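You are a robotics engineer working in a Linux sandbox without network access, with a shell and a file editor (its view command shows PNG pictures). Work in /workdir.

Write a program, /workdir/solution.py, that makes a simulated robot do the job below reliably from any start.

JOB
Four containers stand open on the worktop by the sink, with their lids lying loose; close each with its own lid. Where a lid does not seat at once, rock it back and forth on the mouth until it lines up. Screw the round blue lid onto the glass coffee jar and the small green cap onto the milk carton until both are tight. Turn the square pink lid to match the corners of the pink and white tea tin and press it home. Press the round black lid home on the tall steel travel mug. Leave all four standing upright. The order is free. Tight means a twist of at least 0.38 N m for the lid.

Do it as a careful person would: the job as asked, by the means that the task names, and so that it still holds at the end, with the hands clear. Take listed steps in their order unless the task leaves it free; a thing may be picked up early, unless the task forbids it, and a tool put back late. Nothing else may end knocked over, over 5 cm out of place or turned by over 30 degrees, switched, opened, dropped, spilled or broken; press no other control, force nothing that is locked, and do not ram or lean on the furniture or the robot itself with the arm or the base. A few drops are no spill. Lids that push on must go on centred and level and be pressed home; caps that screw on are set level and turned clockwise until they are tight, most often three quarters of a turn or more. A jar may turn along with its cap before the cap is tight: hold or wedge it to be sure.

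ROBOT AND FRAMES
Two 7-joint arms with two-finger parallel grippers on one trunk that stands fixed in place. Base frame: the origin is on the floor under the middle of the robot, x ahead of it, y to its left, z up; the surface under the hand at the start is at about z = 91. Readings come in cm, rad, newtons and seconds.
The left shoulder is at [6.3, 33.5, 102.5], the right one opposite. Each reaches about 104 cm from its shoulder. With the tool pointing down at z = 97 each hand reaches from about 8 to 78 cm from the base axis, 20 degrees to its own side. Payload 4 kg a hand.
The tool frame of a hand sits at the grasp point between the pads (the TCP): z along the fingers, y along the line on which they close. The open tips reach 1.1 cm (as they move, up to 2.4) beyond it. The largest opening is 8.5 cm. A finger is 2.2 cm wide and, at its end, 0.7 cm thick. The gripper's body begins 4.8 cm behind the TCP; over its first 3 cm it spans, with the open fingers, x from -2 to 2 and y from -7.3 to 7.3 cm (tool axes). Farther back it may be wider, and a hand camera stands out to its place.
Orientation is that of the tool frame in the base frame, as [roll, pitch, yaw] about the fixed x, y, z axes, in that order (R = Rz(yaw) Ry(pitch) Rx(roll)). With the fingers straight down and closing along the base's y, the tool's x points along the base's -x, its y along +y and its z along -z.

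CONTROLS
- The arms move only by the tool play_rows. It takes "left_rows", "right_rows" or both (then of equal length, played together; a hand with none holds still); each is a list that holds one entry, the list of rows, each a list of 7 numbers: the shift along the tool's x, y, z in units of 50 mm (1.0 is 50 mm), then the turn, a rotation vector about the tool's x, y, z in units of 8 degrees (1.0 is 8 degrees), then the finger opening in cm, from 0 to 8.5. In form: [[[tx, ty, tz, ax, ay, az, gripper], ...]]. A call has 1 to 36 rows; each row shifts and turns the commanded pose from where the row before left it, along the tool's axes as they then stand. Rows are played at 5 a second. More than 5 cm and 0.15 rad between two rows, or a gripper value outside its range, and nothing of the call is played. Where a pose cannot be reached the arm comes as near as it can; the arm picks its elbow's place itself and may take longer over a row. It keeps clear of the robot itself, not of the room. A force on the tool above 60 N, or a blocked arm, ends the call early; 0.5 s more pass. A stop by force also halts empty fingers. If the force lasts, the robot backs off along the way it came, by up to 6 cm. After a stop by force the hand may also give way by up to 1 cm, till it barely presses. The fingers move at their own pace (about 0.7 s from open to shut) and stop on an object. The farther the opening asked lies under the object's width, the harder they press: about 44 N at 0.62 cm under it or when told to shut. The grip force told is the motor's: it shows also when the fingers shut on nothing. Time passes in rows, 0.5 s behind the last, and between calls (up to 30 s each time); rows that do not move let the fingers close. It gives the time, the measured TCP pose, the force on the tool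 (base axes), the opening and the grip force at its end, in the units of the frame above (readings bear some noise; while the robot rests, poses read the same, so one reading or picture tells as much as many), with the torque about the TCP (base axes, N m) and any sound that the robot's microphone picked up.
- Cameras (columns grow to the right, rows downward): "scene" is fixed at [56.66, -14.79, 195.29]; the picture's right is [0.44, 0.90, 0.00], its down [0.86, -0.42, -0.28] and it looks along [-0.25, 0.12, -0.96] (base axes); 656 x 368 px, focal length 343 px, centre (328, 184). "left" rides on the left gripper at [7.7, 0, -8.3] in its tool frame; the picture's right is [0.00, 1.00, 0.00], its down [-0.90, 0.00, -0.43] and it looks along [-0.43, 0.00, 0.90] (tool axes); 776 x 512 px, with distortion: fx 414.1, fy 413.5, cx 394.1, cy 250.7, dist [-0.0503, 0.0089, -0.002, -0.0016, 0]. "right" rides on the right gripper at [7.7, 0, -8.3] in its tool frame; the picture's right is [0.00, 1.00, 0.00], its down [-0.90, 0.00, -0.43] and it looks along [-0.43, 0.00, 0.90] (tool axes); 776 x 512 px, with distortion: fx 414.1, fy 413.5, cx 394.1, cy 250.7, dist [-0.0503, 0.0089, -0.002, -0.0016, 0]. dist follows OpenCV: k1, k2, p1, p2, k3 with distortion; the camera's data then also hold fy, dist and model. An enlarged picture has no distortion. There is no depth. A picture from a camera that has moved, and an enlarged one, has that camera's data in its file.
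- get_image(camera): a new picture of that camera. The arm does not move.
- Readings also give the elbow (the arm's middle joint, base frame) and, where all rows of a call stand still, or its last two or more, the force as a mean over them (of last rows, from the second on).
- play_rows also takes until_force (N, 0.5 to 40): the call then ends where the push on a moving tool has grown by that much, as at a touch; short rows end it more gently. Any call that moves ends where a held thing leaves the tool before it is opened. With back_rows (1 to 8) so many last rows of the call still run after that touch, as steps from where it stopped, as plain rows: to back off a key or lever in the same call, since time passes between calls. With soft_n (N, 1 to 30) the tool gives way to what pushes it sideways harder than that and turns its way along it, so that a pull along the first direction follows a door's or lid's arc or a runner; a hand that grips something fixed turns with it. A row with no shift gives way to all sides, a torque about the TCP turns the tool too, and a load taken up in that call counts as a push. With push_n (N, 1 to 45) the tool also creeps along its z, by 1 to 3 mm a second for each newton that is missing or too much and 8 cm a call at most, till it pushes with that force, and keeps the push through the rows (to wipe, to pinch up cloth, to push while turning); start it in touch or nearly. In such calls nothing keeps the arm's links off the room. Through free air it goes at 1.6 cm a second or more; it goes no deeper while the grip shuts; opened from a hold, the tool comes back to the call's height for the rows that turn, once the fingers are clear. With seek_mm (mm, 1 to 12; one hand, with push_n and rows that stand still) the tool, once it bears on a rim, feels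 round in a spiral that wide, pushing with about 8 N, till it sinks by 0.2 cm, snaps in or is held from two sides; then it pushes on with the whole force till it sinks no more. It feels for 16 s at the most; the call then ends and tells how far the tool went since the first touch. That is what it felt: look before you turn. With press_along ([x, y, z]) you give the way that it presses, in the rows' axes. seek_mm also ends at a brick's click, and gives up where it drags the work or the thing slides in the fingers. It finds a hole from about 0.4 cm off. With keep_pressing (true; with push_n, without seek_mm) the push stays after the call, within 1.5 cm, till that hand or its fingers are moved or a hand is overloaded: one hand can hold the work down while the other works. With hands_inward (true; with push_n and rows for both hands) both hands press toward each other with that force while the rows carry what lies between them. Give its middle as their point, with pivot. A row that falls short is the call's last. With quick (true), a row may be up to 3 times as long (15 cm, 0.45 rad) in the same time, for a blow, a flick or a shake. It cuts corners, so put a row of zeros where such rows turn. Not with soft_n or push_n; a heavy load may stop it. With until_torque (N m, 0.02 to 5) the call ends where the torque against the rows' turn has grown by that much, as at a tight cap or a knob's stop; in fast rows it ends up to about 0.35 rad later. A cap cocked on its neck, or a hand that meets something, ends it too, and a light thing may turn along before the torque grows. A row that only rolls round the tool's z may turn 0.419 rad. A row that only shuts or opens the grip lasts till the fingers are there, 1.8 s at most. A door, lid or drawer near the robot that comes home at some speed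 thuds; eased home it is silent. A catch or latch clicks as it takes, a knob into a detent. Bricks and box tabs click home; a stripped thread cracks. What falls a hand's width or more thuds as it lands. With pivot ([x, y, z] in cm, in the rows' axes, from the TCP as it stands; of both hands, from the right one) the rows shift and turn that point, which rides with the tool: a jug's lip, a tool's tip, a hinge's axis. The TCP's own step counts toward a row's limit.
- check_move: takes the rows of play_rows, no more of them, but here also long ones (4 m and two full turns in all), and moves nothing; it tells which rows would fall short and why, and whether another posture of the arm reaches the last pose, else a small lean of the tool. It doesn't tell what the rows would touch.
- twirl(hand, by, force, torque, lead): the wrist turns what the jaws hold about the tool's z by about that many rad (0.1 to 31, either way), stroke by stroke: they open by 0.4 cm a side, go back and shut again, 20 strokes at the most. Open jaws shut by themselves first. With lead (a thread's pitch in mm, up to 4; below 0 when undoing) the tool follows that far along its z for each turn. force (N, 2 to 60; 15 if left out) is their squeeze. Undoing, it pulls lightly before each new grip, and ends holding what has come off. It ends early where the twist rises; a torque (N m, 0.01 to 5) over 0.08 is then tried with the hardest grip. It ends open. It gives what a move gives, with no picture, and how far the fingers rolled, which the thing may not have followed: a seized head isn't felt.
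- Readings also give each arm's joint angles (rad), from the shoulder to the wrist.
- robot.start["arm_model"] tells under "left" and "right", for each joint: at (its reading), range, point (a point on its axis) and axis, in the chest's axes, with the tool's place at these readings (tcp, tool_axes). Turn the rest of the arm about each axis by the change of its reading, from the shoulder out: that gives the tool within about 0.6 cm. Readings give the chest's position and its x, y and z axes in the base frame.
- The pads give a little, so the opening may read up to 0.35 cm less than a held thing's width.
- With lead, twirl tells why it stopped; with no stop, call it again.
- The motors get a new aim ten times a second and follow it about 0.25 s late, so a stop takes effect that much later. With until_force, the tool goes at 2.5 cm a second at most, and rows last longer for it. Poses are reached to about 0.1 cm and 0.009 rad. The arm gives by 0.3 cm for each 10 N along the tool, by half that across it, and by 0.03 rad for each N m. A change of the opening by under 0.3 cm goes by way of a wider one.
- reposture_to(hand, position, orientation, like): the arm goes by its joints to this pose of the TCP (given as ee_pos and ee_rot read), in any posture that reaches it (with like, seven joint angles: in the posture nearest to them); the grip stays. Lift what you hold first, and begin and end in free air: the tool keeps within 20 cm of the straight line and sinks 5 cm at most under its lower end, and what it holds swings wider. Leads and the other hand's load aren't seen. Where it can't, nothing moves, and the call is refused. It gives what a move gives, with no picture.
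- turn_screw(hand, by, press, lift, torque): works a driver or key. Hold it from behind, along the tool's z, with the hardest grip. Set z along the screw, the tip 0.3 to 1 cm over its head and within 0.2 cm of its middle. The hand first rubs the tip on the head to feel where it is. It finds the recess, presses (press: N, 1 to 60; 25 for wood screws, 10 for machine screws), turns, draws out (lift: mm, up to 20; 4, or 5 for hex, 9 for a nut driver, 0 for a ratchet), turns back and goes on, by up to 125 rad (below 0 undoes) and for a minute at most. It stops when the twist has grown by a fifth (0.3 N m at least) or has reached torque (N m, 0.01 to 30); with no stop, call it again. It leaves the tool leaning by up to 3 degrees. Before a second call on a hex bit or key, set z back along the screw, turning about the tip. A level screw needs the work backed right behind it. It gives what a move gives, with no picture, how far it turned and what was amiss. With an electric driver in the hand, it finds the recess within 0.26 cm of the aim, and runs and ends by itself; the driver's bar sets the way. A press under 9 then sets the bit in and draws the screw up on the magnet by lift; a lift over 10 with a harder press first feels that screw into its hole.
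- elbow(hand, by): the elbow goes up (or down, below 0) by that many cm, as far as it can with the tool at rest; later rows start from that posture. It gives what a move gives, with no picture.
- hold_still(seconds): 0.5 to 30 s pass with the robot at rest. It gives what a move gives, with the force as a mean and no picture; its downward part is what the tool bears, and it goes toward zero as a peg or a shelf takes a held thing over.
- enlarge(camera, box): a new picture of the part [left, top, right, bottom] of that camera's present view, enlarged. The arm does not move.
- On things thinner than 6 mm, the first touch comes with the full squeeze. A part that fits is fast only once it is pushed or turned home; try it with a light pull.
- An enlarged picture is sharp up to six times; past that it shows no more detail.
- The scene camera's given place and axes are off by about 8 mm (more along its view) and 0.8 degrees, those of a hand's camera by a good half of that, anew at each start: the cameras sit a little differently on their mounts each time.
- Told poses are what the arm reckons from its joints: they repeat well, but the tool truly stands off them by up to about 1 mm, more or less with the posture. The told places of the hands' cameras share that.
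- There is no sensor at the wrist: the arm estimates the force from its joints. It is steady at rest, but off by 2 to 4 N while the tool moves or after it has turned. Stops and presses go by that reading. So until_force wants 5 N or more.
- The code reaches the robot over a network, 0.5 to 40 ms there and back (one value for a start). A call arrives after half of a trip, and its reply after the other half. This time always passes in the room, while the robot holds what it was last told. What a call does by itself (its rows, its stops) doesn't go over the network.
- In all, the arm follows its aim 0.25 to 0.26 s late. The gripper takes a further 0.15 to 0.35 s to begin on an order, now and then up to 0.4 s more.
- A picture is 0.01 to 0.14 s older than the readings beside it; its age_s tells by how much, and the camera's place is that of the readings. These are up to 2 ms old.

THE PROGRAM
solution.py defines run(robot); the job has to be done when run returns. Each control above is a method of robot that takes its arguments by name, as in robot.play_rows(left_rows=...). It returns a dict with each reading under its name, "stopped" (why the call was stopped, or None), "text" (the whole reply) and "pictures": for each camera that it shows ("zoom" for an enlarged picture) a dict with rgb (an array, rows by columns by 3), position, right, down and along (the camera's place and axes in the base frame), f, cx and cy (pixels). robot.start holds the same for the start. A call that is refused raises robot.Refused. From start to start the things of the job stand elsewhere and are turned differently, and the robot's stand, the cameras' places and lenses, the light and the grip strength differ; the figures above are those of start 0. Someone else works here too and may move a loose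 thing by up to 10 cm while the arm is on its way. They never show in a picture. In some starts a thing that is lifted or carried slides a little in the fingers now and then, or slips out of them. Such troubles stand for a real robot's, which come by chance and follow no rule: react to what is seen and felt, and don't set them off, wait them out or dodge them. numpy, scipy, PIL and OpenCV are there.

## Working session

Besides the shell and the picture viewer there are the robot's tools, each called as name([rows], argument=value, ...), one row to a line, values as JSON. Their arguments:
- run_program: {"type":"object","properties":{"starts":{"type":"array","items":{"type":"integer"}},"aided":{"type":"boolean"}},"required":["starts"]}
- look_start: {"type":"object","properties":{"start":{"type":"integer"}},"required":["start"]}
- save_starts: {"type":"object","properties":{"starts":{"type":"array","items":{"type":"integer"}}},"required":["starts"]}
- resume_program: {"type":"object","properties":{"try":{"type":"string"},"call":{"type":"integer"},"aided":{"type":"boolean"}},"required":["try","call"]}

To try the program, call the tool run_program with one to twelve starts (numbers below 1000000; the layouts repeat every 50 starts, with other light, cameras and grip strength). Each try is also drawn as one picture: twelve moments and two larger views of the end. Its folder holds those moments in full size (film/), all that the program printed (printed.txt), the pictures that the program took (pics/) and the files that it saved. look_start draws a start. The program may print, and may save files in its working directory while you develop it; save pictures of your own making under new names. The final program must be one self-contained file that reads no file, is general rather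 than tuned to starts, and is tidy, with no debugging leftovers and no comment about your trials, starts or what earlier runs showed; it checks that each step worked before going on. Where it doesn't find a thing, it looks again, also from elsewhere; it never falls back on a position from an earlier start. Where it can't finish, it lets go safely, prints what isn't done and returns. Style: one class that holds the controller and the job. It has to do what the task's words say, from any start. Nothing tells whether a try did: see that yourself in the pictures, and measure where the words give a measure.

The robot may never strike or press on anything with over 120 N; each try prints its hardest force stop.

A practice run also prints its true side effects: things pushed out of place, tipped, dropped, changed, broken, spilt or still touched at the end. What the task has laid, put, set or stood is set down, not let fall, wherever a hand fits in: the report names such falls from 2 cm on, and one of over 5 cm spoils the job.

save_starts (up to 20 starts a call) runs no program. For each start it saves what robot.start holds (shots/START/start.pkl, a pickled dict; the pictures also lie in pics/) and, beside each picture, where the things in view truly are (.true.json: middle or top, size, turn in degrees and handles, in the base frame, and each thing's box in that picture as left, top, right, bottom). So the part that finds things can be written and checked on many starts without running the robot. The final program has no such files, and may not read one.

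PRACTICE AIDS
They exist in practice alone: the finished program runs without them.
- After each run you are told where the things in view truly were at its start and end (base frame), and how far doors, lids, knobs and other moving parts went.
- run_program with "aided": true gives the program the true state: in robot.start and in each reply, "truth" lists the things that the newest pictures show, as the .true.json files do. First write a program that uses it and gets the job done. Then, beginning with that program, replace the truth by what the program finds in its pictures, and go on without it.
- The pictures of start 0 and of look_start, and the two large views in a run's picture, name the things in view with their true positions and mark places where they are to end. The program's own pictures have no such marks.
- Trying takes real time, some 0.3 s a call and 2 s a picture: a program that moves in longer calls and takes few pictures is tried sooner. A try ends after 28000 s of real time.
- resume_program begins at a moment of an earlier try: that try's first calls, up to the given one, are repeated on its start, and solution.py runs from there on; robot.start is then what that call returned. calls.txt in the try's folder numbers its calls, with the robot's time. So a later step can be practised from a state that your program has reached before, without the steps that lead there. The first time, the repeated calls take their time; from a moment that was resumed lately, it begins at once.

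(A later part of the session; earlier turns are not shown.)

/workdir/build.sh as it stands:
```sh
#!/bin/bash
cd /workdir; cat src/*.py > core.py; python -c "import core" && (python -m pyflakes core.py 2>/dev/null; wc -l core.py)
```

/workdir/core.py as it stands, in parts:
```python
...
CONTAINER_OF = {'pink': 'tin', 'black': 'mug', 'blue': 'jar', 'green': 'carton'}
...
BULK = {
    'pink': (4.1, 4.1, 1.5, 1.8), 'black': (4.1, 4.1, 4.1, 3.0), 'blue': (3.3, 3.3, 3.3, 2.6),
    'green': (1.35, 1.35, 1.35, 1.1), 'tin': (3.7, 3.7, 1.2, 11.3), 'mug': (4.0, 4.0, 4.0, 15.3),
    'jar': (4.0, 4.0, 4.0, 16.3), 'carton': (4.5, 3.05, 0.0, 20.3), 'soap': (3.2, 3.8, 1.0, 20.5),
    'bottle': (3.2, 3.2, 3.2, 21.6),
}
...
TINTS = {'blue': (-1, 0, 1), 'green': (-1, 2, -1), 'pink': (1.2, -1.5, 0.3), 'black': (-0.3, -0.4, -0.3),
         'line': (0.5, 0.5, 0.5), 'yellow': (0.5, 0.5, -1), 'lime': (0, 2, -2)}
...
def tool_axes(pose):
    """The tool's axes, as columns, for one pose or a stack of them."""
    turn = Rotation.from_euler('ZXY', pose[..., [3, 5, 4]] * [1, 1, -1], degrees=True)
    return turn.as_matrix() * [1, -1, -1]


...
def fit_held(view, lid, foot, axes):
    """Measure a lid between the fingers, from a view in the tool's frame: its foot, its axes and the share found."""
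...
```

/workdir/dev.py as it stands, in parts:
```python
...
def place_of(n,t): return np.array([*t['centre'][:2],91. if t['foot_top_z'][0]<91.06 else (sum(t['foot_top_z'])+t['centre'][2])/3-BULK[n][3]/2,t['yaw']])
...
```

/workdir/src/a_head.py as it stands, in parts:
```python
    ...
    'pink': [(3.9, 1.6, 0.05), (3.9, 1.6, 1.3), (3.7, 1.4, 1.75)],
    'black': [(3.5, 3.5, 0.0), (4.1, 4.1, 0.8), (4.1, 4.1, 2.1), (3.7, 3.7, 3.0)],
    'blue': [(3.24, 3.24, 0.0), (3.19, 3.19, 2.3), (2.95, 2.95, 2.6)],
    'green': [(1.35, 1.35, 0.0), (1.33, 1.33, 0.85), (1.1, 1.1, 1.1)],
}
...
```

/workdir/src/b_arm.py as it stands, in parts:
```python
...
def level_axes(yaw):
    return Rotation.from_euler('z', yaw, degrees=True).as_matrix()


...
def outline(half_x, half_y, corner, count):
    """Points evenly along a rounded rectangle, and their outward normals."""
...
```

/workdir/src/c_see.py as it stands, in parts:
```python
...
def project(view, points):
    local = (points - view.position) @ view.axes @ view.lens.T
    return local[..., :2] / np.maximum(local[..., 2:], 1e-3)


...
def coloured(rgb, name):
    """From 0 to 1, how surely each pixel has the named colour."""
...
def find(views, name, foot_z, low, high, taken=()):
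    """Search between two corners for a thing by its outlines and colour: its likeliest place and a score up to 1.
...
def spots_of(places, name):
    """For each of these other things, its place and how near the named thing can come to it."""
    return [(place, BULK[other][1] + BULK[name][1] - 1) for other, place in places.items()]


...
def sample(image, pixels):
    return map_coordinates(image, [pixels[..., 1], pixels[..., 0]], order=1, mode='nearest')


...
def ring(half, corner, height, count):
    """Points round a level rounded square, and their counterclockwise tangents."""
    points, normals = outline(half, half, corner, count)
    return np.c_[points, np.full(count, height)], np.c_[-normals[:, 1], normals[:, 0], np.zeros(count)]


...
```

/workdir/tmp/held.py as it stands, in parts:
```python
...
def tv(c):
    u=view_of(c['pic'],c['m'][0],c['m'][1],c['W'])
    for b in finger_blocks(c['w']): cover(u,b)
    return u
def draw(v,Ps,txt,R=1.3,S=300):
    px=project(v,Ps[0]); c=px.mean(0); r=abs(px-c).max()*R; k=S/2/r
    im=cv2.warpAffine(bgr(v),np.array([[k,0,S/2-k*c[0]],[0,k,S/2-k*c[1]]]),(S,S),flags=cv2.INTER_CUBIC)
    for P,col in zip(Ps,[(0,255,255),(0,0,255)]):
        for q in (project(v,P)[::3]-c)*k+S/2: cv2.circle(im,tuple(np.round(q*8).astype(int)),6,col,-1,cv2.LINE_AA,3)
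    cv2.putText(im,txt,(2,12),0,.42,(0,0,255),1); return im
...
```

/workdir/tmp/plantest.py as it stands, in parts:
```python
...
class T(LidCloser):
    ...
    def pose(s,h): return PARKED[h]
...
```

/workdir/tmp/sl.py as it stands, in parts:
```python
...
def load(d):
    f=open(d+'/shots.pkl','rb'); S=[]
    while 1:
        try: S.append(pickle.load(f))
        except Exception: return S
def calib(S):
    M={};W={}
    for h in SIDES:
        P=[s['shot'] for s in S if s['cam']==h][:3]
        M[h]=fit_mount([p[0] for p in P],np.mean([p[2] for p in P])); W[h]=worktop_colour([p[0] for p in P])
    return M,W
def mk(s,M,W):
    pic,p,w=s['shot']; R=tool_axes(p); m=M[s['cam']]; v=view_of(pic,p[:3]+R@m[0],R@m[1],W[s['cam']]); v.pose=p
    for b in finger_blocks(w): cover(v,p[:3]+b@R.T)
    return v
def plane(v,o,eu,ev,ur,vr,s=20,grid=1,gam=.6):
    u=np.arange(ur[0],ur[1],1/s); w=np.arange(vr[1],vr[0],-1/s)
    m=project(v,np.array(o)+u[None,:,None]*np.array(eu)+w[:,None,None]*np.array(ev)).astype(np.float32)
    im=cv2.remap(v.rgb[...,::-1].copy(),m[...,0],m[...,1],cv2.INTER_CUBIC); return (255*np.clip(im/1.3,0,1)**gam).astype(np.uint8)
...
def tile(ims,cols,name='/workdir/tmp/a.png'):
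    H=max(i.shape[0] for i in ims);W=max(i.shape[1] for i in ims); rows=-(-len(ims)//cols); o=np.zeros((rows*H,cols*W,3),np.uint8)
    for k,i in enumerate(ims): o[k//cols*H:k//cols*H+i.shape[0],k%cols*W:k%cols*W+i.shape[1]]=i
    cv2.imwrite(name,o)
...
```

View /workdir/tmp/a.png

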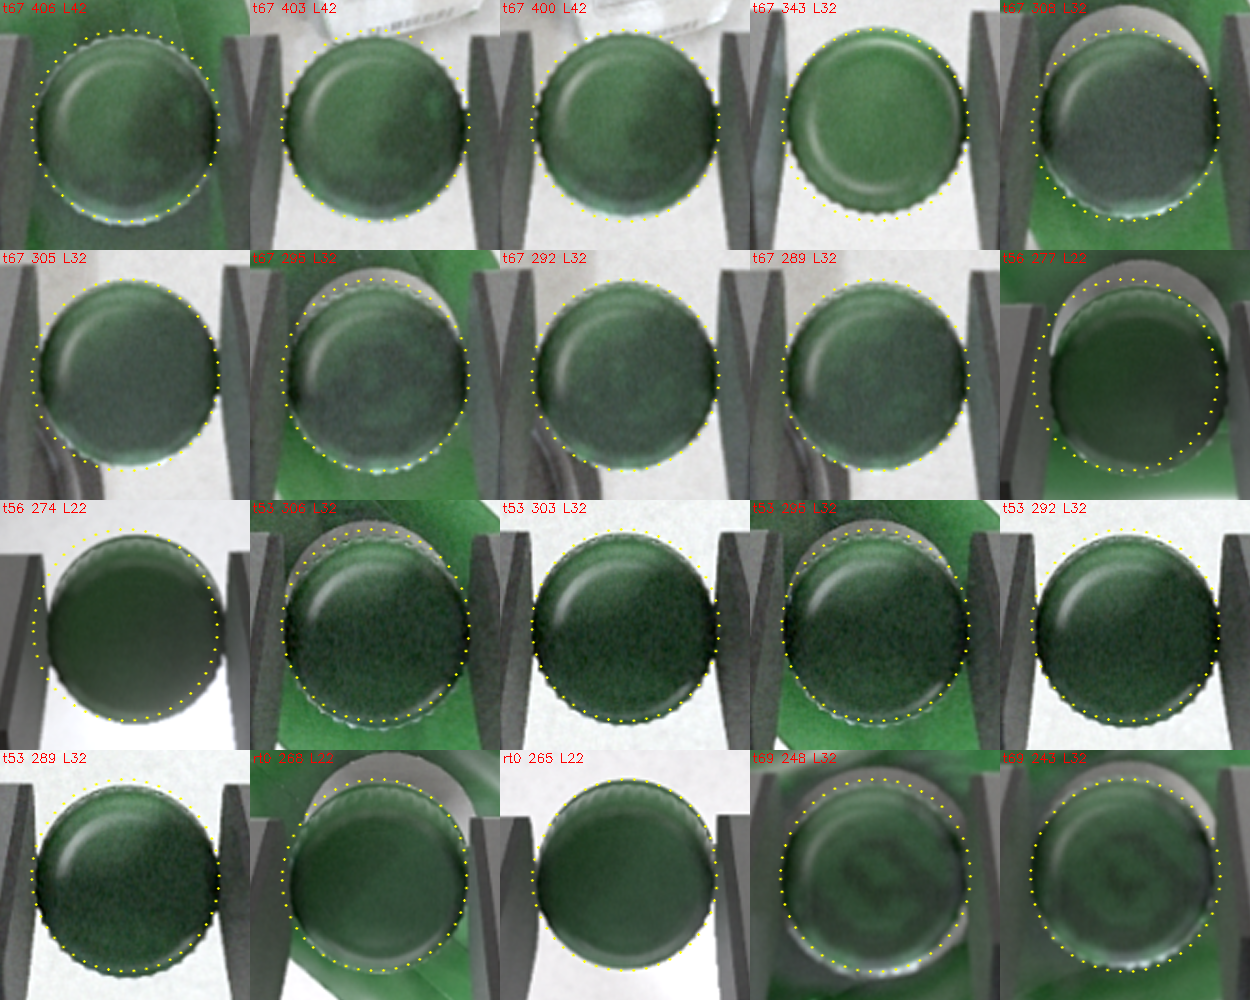

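```bash
cd /workdir && cat > tmp/held2.py <<'E'
import sys; sys.path.insert(0,'/workdir/tmp')
from held import *
import core
from collections import defaultdict
C=pickle.load(open('tmp/held.pkl','rb')); T0=dict(TINTS); R=defaultdict(list)
for c in C:
    l=c['lid']
    if l not in sys.argv[1]: continue
    u=tv(c); ax=c['axes']; f0=c['true']*[1,0,1]
    near=(c['p'][:3]+tool_axes(c['p'])@f0)[2]<91+BULK[CONTAINER_OF[l]][3]+1.6 or 'seat' in c['tag']
    for a,b in ((1,0),(1,.4),(.5,1),(0,1)):
        TINTS[l]=a*np.array(T0[l])+b*np.array(T0['black'])
        f,_,sh=fit_held(u,l,f0,ax); R[l,near,a,b].append([*((f-f0)@ax),sh]); TINTS[l]=T0[l]
for k,r in sorted(R.items()):
    r=np.array(r); print(*k,len(r),'mean',r.mean(0),'sd',r.std(0),'max',abs(r).max(0)[:3],'minshare',np.sort(r[:,3])[:3])
E
python tmp/held2.py green,blue > tmp/o1.txt & python tmp/held2.py pink,black > tmp/o2.txt; wait; cat tmp/o1.txt tmp/o2.txt; grep -h "^LOAD" runs/016*/log.txt | grep -v green | sed 's/\[.*err//' | sort -s -k2,2 | tr '\n' ' ' | sed 's/LOAD//g; s/  */ /g'
```

```text
blue False 0 1 24 mean [0.03 0.   0.17 0.91] sd [0.04 0.01 0.08 0.06] max [0.1  0.01 0.25] minshare [0.79 0.79 0.8 ]
blue False 0.5 1 24 mean [0.03 0.   0.17 0.92] sd [0.04 0.01 0.08 0.05] max [0.1  0.01 0.25] minshare [0.81 0.82 0.86]
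blue False 1 0 24 mean [-0.01 -0.    0.14  0.82] sd [0.05 0.02 0.04 0.09] max [0.12 0.04 0.21] minshare [0.65 0.68 0.69]
blue False 1 0.4 24 mean [0.02 0.   0.19 0.93] sd [0.04 0.01 0.03 0.04] max [0.09 0.01 0.25] minshare [0.85 0.86 0.89]
blue True 0 1 24 mean [ 0.08 -0.    0.19  0.61] sd [0.46 0.02 0.61 0.16] max [0.89 0.05 1.2 ] minshare [0.4  0.42 0.45]
blue True 0.5 1 24 mean [-0.09  0.   -0.06  0.69] sd [0.29 0.01 0.35 0.15] max [0.78 0.03 1.18] minshare [0.44 0.45 0.47]
blue True 1 0 24 mean [0.03 0.01 0.19 0.83] sd [0.04 0.01 0.04 0.08] max [0.1  0.05 0.26] minshare [0.65 0.69 0.75]
blue True 1 0.4 24 mean [0.02 0.   0.17 0.78] sd [0.05 0.01 0.04 0.1 ] max [0.1  0.01 0.26] minshare [0.61 0.61 0.63]
green False 0 1 20 mean [-0.03  0.01 -0.77  0.62] sd [0.08 0.02 0.19 0.06] max [0.23 0.06 0.97] minshare [0.48 0.52 0.56]
green False 0.5 1 20 mean [-0.03  0.01 -0.79  0.62] sd [0.08 0.02 0.17 0.06] max [0.23 0.05 0.98] minshare [0.51 0.51 0.54]
green False 1 0 20 mean [-0.04 -0.02 -1.04  0.64] sd [0.1  0.02 0.22 0.06] max [0.25 0.06 1.25] minshare [0.5  0.52 0.58]
green False 1 0.4 20 mean [-0.03  0.01 -0.81  0.63] sd [0.09 0.02 0.17 0.06] max [0.23 0.06 1.05] minshare [0.5  0.5  0.52]
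green True 0 1 19 mean [ 0.01 -0.01 -0.58  0.52] sd [0.35 0.02 0.29 0.11] max [1.36 0.06 1.03] minshare [0.19 0.26 0.45]
green True 0.5 1 19 mean [-0.02 -0.01 -0.76  0.53] sd [0.34 0.03 0.26 0.09] max [1.38 0.08 1.08] minshare [0.22 0.46 0.46]
green True 1 0 19 mean [-0.01 -0.   -1.01  0.54] sd [0.34 0.02 0.26 0.11] max [1.37 0.03 1.32] minshare [0.15 0.5  0.5 ]
green True 1 0.4 19 mean [-0.02 -0.   -0.93  0.51] sd [0.34 0.04 0.27 0.09] max [1.39 0.09 1.25] minshare [0.2  0.45 0.46]
black False 0 1 24 mean [-0.03  0.01 -0.1   0.86] sd [0.03 0.01 0.06 0.09] max [0.11 0.03 0.25] minshare [0.7  0.7  0.75]
black False 0.5 1 24 mean [-0.03  0.01 -0.1   0.86] sd [0.03 0.01 0.06 0.09] max [0.11 0.03 0.25] minshare [0.7  0.7  0.75]
black False 1 0 24 mean [-0.03  0.01 -0.1   0.86] sd [0.03 0.01 0.06 0.09] max [0.11 0.03 0.25] minshare [0.7  0.7  0.75]
black False 1 0.4 24 mean [-0.03  0.01 -0.1   0.86] sd [0.03 0.01 0.06 0.09] max [0.11 0.03 0.25] minshare [0.7  0.7  0.75]
black True 0 1 24 mean [-0.02  0.   -0.08  0.83] sd [0.04 0.01 0.06 0.11] max [0.08 0.02 0.2 ] minshare [0.65 0.68 0.7 ]
black True 0.5 1 24 mean [-0.02  0.   -0.08  0.83] sd [0.04 0.01 0.06 0.11] max [0.09 0.02 0.19] minshare [0.64 0.64 0.7 ]
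black True 1 0 24 mean [-0.02  0.   -0.08  0.83] sd [0.04 0.01 0.06 0.11] max [0.08 0.02 0.2 ] minshare [0.65 0.68 0.7 ]
black True 1 0.4 24 mean [-0.02  0.   -0.08  0.84] sd [0.04 0.01 0.06 0.11] max [0.09 0.02 0.2 ] minshare [0.63 0.7  0.71]
pink False 0 1 22 mean [-0.04  0.01  0.02  0.67] sd [0.04 0.02 0.05 0.14] max [0.13 0.06 0.11] minshare [0.44 0.46 0.48]
pink False 0.5 1 22 mean [-0.04  0.01  0.03  0.7 ] sd [0.04 0.02 0.05 0.13] max [0.14 0.06 0.11] minshare [0.49 0.52 0.55]
pink False 1 0 22 mean [-0.04  0.01  0.03  0.7 ] sd [0.05 0.02 0.05 0.15] max [0.15 0.03 0.12] minshare [0.5  0.51 0.52]
pink False 1 0.4 22 mean [-0.03  0.01  0.03  0.71] sd [0.04 0.01 0.04 0.15] max [0.14 0.03 0.1 ] minshare [0.52 0.52 0.52]
pink True 0 1 24 mean [-0.01  0.01 -0.14  0.61] sd [0.22 0.03 0.46 0.13] max [0.52 0.13 1.69] minshare [0.34 0.36 0.41]
pink True 0.5 1 24 mean [-0.03  0.    0.05  0.67] sd [0.05 0.01 0.04 0.13] max [0.15 0.02 0.1 ] minshare [0.44 0.48 0.54]
pink True 1 0 24 mean [-0.02 -0.    0.05  0.7 ] sd [0.05 0.02 0.04 0.15] max [0.15 0.03 0.13] minshare [0.49 0.49 0.5 ]
pink True 1 0.4 24 mean [-0.02  0.    0.06  0.72] sd [0.05 0.01 0.04 0.14] max [0.15 0.03 0.11] minshare [0.52 0.54 0.54]
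 black [ 0.04 -0.01 0. ] black [-0.09 0.04 0.04] black [-0. 0.02 0.01] black [-0.09 0.09 -0.01] black [-0.02 0.06 0.02] black [-0.05 0.04 -0.03] black [ 0.02 0.08 -0.01] black [-0.04 0.01 0.02] black [0.05 0.02 0.04] black [-0.02 0.06 0.1 ] black [-0.1 0.03 0.08] black [-0.1 0.03 0.14] blue [-0.09 0.05 -0.04] blue [-0.03 0.07 -0.09] blue [-0.02 0.01 -0.11] blue [ 0.06 -0. -0.03] blue [ 0.09 -0.09 -0.07] blue [ 0.09 -0.05 -0.11] blue [ 0. 0.11 -0.09] blue [ 0.05 0.12 -0.07] blue [-0.01 0.15 -0.12] blue [-0.02 0.06 -0.02] blue [ 0.03 0.07 -0.04] blue [ 0.08 0.03 -0.05] pink [-0.09 0.11 -0. ] pink [-0.01 0.04 0. ] pink [-0.02 0.12 -0.02] pink [-0.07 0.11 -0.05] pink [-0.07 0.1 -0.03] pink [-0.11 0.16 -0.07] 
```

```bash
cd /workdir && sed -i "s/^    for b in finger_blocks(c\['w'\]): cover(u,b)//" tmp/held.py && python - <<'E'
p='src/a_head.py'; s=open(p).read()
s=s.replace("'blue': [(3.24, 3.24, 0.0), (3.19, 3.19, 2.3), (2.95, 2.95, 2.6)]","'blue': [(3.28, 3.28, 0.0), (3.23, 3.23, 2.3), (2.99, 2.99, 2.6)]")
s=s.replace("'green': [(1.35, 1.35, 0.0), (1.33, 1.33, 0.85), (1.1, 1.1, 1.1)]","'green': [(1.33, 1.33, 0.0), (1.31, 1.31, 0.75), (1.05, 1.05, 1.1)]")
s=s.replace("(4.1, 4.1, 0.8), (4.1, 4.1, 2.1), (3.7, 3.7, 3.0)","(4.08, 4.08, 0.8), (4.08, 4.08, 2.05), (3.67, 3.67, 3.0)")
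open(p,'w').write(s)
E
./build.sh; python tmp/held2.py green,blue > tmp/o1.txt & python tmp/held2.py pink,black > tmp/o2.txt; wait; cat tmp/o1.txt tmp/o2.txt | grep "green\| 1 0 "
```

```text
1349 core.py
blue False 1 0 24 mean [-0.06 -0.    0.01  0.73] sd [0.05 0.01 0.06 0.06] max [0.17 0.04 0.1 ] minshare [0.56 0.64 0.66]
blue True 1 0 24 mean [-0.03  0.    0.04  0.69] sd [0.05 0.02 0.06 0.07] max [0.13 0.04 0.15] minshare [0.56 0.58 0.59]
green False 0 1 20 mean [0.   0.   0.04 0.97] sd [0.05 0.01 0.21 0.03] max [0.08 0.03 0.4 ] minshare [0.85 0.94 0.95]
green False 0.5 1 20 mean [0.   0.   0.04 0.98] sd [0.05 0.01 0.2  0.04] max [0.08 0.03 0.34] minshare [0.84 0.95 0.96]
green False 1 0 20 mean [-0.03 -0.01 -0.06  0.75] sd [0.08 0.01 0.18 0.09] max [0.17 0.02 0.26] minshare [0.62 0.65 0.65]
green False 1 0.4 20 mean [0.   0.   0.03 0.94] sd [0.05 0.01 0.2  0.05] max [0.08 0.02 0.27] minshare [0.85 0.87 0.88]
green True 0 1 19 mean [-0.02 -0.   -0.    0.74] sd [0.07 0.01 0.51 0.16] max [0.15 0.03 1.42] minshare [0.39 0.48 0.51]
green True 0.5 1 19 mean [-0.04  0.01 -0.24  0.72] sd [0.06 0.02 0.58 0.16] max [0.15 0.06 1.42] minshare [0.44 0.5  0.52]
green True 1 0 19 mean [-0.28  0.    0.05  0.46] sd [0.45 0.01 0.62 0.18] max [1.21 0.03 1.46] minshare [0.16 0.23 0.24]
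green True 1 0.4 19 mean [-0.25  0.   -0.06  0.57] sd [0.43 0.02 0.48 0.21] max [1.22 0.05 0.81] minshare [0.24 0.25 0.26]
black False 1 0 24 mean [-0.    0.01 -0.03  0.68] sd [0.03 0.01 0.06 0.06] max [0.07 0.03 0.18] minshare [0.57 0.58 0.6 ]
black True 1 0 24 mean [ 0.01  0.   -0.01  0.66] sd [0.04 0.01 0.07 0.06] max [0.09 0.02 0.17] minshare [0.52 0.54 0.58]
pink False 1 0 22 mean [-0.03 -0.    0.06  0.74] sd [0.05 0.02 0.04 0.04] max [0.15 0.04 0.12] minshare [0.67 0.69 0.7 ]
pink True 1 0 24 mean [-0.02 -0.    0.08  0.74] sd [0.05 0.01 0.04 0.06] max [0.15 0.03 0.13] minshare [0.66 0.67 0.67]
```

```bash
cd /workdir && cat > tmp/v2.py <<'E'
import sys; sys.path.insert(0,'/workdir/tmp')
from sl import *
S=load('runs/016_start67'); M,W=calib(S); sv=[s for s in S if 'survey' in s['tag']][-6:]
V=[mk(s,M,W) for s in sv]; P=sv[0]['places']
print(find(V,'green',91,[20,-34],[83,30],spots_of({k:P[k] for k in('carton','soap','bottle')},'green')), find(V,'green',91,[61,4],[65,8]))
tile([plane(v,[62.9,6.2,92],[0,-1,0],[1,0,0],(-10,10),(-10,10),10) for v in V],6)
E
python tmp/v2.py; python tmp/coarse.py 016_start0,016_start56 | tail -14; grep -h "^NOTE" runs/016*/log.txt | sed 's/\[.*err//; s/NOTE //; s/locate //' | sort -s -k1,1 | tr '\n' ' ' | sed 's/  */ /g; s/0\./\./g'; echo; grep -h "^FIT" runs/016*/log.txt | sort | awk '{printf "%s ", ($2!=l? "\n"$2" ":"") $3; l=$2}'
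```

```text
(array([63.  ,  6.25, 91.  ,  0.  ]), np.float64(0.3618141710758209)) (array([63.  ,  6.25, 91.  ,  0.  ]), np.float64(0.3618141710758209))
runs/016_start56 52.0 10.75 [np.float64(0.91), np.float64(1.0)]
pink      err [0.   0.25 0.  ] true [0.93 0.99] false [0.35 0.29] t 0.4
black     err [0.25 0.25 0.  ] true [0.82 0.83 0.98 0.98] false [0.51 0.51 0.45 0.42] t 0.2
blue      err [0.   0.25 0.  ] true [0.99 1.   1.01 1.05 1.05 1.06] false [0.16 0.16 0.15 0.09] t 0.2
green     err [0. 0. 0.] true [1.06 1.07 1.07 1.07 1.09 1.1  1.11 1.12] false [0.38 0.37 0.36 0.36] t 0.2
tin       err [0.25 0.45 4.  ] true [0.76 0.82] false [0.57 0.56] t 0.4
mug       err [0.2 0.1 0. ] true [0.98 0.98 0.98 0.98] false [0.58 0.44 0.43 0.42] t 0.2
jar       err [0.2  0.15 0.  ] true [0.54 0.54 0.55 0.55 0.56 0.56] false [0.22 0.22 0.18 0.18] t 0.3
carton    err [0.15 0.05 3.  ] true [0.94 0.95 0.95 0.95 0.95 0.95 0.95 0.95] false [0.45 0.44 0.44 0.44] t 0.6
soap      err [0.05 0.3  0.  ] true [0.4  0.4  0.4  0.41 0.41 0.41 0.55 0.55] false [0.2  0.19 0.19 0.18] t 0.2
bottle    err [0.25 0.25 0.  ] true [1.17 1.17 1.18 1.18 1.19 1.2  1.21 1.23] false [ 0.  0. -0. -0.] t 0.2
pink on   err [0.1  0.35 4.  ] true [0.83 0.84 0.85 0.86 0.87 0.87 0.88 0.88] false [0.29 0.29 0.29 0.28] t 0.4
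black on  err [0.2  0.35 0.  ] true [0.96 0.97 0.97 0.98 0.98 0.98 0.99] false [0.4  0.39 0.39 0.32] t 0.2
blue on   err [0.05 0.3  0.  ] true [1.04 1.05 1.06 1.06 1.06] false [0.09 0.09 0.08 0.07] t 0.2
black [ . -.01 -. . ] black [-.05 .01 -. -. ] black [-.01 .01 -. -. ] black [-.05 -.03 -. -. ] blue [-.07 -.14 . . ] blue [-.03 -.22 .05 . ] blue [-.02 -.13 .02 -. ] blue [ .01 .03 . -. ] blue [-.14 -.09 .05 . ] blue [-.11 .06 .05 -. ] blue [ .04 -.11 . -. ] blue [ .02 -.13 .05 . ] blue [-.1 -.11 .02 . ] blue [-.04 -.04 . -. ] blue [-.07 .02 .05 . ] blue [-.03 -.02 .02 . ] carton [-.01 -.06 . -3. ] carton [-.03 -.04 . -. ] carton [-.08 -.09 . -. ] carton [ .09 -.09 . -. ] carton [-.06 -.03 . 1. ] carton [-.15 -.05 . 1. ] carton [-.13 -.06 . 1. ] green [-.06 -.17 -. . ] green [ .02 -.1 .07 . ] green [-.01 .04 .07 . ] green [-.03 -.31 .33 . ] green [ .01 .07 .27 -. ] green [-.06 -. -. . ] green [-.14 -.07 .07 -. ] green [-.14 -.05 .13 . ] green [-.14 -.04 .23 . ] green [-.02 -.06 .27 -. ] green [-.3 -.07 .27 -. ] green [-.1 -.02 .27 . ] green [.06 . .33 . ] green [ .05 -.15 -. -. ] green [ .1 -.11 .07 . ] green [ .07 -.09 .17 . ] green [ .09 -.1 .27 -. ] green [ .05 -.15 .27 -. ] green [-.01 .21 .27 . ] green [ .12 -.13 .27 . ] green [ .16 -.14 .33 -. ] green [-.05 -.1 -. . ] green [-.01 .02 -. -. ] green [-.03 -.03 -. . ] jar [ .02 -.09 -. . ] jar [ .06 .13 . -. ] jar [-.04 -.12 -. . ] jar [-.07 .03 . . ] mug [-.03 -.04 . . ] mug [-.04 -.05 . . ] mug [-.01 -.05 . . ] mug [-.06 -.04 . . ] pink [-.08 -.08 -. .19] pink [-. -.1 . -. ] spin_carton carton [-.08 -.09 . . ] spin_carton carton [-.14 -.07 . . ] spin_carton carton [-.14 -.05 . . ] spin_carton carton [-.14 .01 . -1. ] spin_carton carton [-.02 .04 . -2. ] spin_carton carton [ .15 -.02 . . ] spin_carton carton [-.04 -.1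 . . ] spin_carton carton [ .09 -.19 . 1. ] spin_carton carton [ .1 -.11 . 1. ] spin_carton carton [ .22 -.24 . 1. ] spin_carton carton [-.01 -.2 . 2. ] spin_carton carton [ .15 -.15 . 1. ] spin_carton carton [ .12 -.13 . 1. ] spin_carton carton [ .16 -.04 . 1. ] spin_carton carton [-.13 -.06 . 1. ] spin_carton carton [-.15 -.1 . 1. ] spin_carton carton [-.15 -.1 . 1. ] spin_carton carton [-.15 -.1 . 1. ] tin [-.07 -.11 -. 1.21] tin [-.1 -.2 . -.57] 

black 0.64 0.84 0.93 1.0 
blue 0.6 0.64 0.68 0.76 0.86 0.86 0.94 0.98 0.99 1.0 1.0 1.0 
carton 0.62 0.68 0.74 0.79 0.92 1.0 1.0 
green 0.2 0.22 0.22 0.23 0.25 0.27 0.27 0.31 0.33 0.33 0.34 0.34 0.38 0.39 0.44 0.45 0.49 0.51 0.52 0.53 0.54 0.54 0.57 0.58 0.58 0.58 0.58 0.58 0.59 0.59 0.6 0.61 0.62 0.64 0.64 0.65 0.65 0.66 0.67 0.69 0.7 0.71 0.74 0.81 
jar 0.57 0.57 0.66 0.66 0.75 
mug 0.7 0.74 0.8 0.98 
pink 0.99 0.99 
tin 0.39 0.45 0.6 0.62 0.63 0.65 0.69 0.69 0.7 0.71 0.71 0.73 0.73 0.73 0.76 0.79 
```

View /workdir/tmp/a.png

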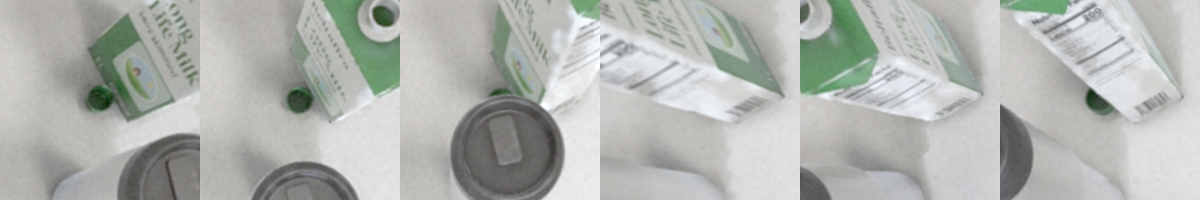

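```bash
cd /workdir && cat > tmp/v3.py <<'E'
import sys; sys.path.insert(0,'/workdir/tmp')
from held import *
ims=[]; keep=[]
for d in sorted(glob.glob('runs/016*')+glob.glob('runs/015*')):
    S=load(d); M,W=calib(S); o=[]
    sv=[s for s in S if 'survey' in s['tag']] or S[:6]
    for k in range(0,len(sv)-5,6):
        if k not in(0,len(sv)-6): continue
        V=[mk(s,M,W) for s in sv[k:k+6]]; T={n:place_of(n,t) for n,t in sv[k+5]['T'].items()}
        P=T['carton'][:3]+ring(1.0,1.0,20.3,24)[0]; w=np.concatenate([sample(v.clear,project(v,P)) for v in V])>.5
        g=np.concatenate([sample(coloured(v.rgb,'green'),project(v,P)) for v in V])[w]
        o.append(f"{'ON' if T['green'][2]>100 else 'off'} {g.mean():.2f}")
    print(d,o)
    for s in S:
        if 'green' in s['places'] and s['places']['green'][2]>100 and s['T']['green']['centre'][2]>100 and not any(x in s['tag'] for x in('survey','glance')):
            v=mk(s,M,W); T={n:place_of(n,t) for n,t in s['T'].items()}; v.rgb=v.rgb.astype(np.float16); keep.append((d[-3:],s['n'],v,T))
            v=mk(s,M,W); P=T['carton'][:3]+np.c_[outline(4.45,3.02,.1,120)[0],np.full(120,19.2)]@level_axes(T['carton'][3]).T
            ims.append(draw(v,[P,T['carton'][:3]+ring(1.59,1.59,19.3,60)[0]],f"{d[-3:]} {s['n']} L{v.pose[4]:.0f}",1.15,250))
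pickle.dump(keep,open('tmp/capped.pkl','wb'))
print(len(ims)); tile(ims[::-2][:15],5)
E
python tmp/v3.py
```

```text
runs/015_start0 ['off 0.03']
runs/015_start107 ['off 0.00']
runs/015_start53 ['off 0.02']
runs/015_start55 ['off 0.00']
runs/015_start58 ['off 0.05']
runs/015_start59 ['off 0.00']
runs/015_start67 ['off 0.00']
runs/015_start69 ['off 0.00']
runs/016_start0 ['off 0.04', 'ON 1.00']
runs/016_start53 ['off 0.06', 'ON 1.00']
runs/016_start56 ['off 0.15', 'ON 0.98']
runs/016_start67 ['off 0.00', 'off 0.00']
41
```

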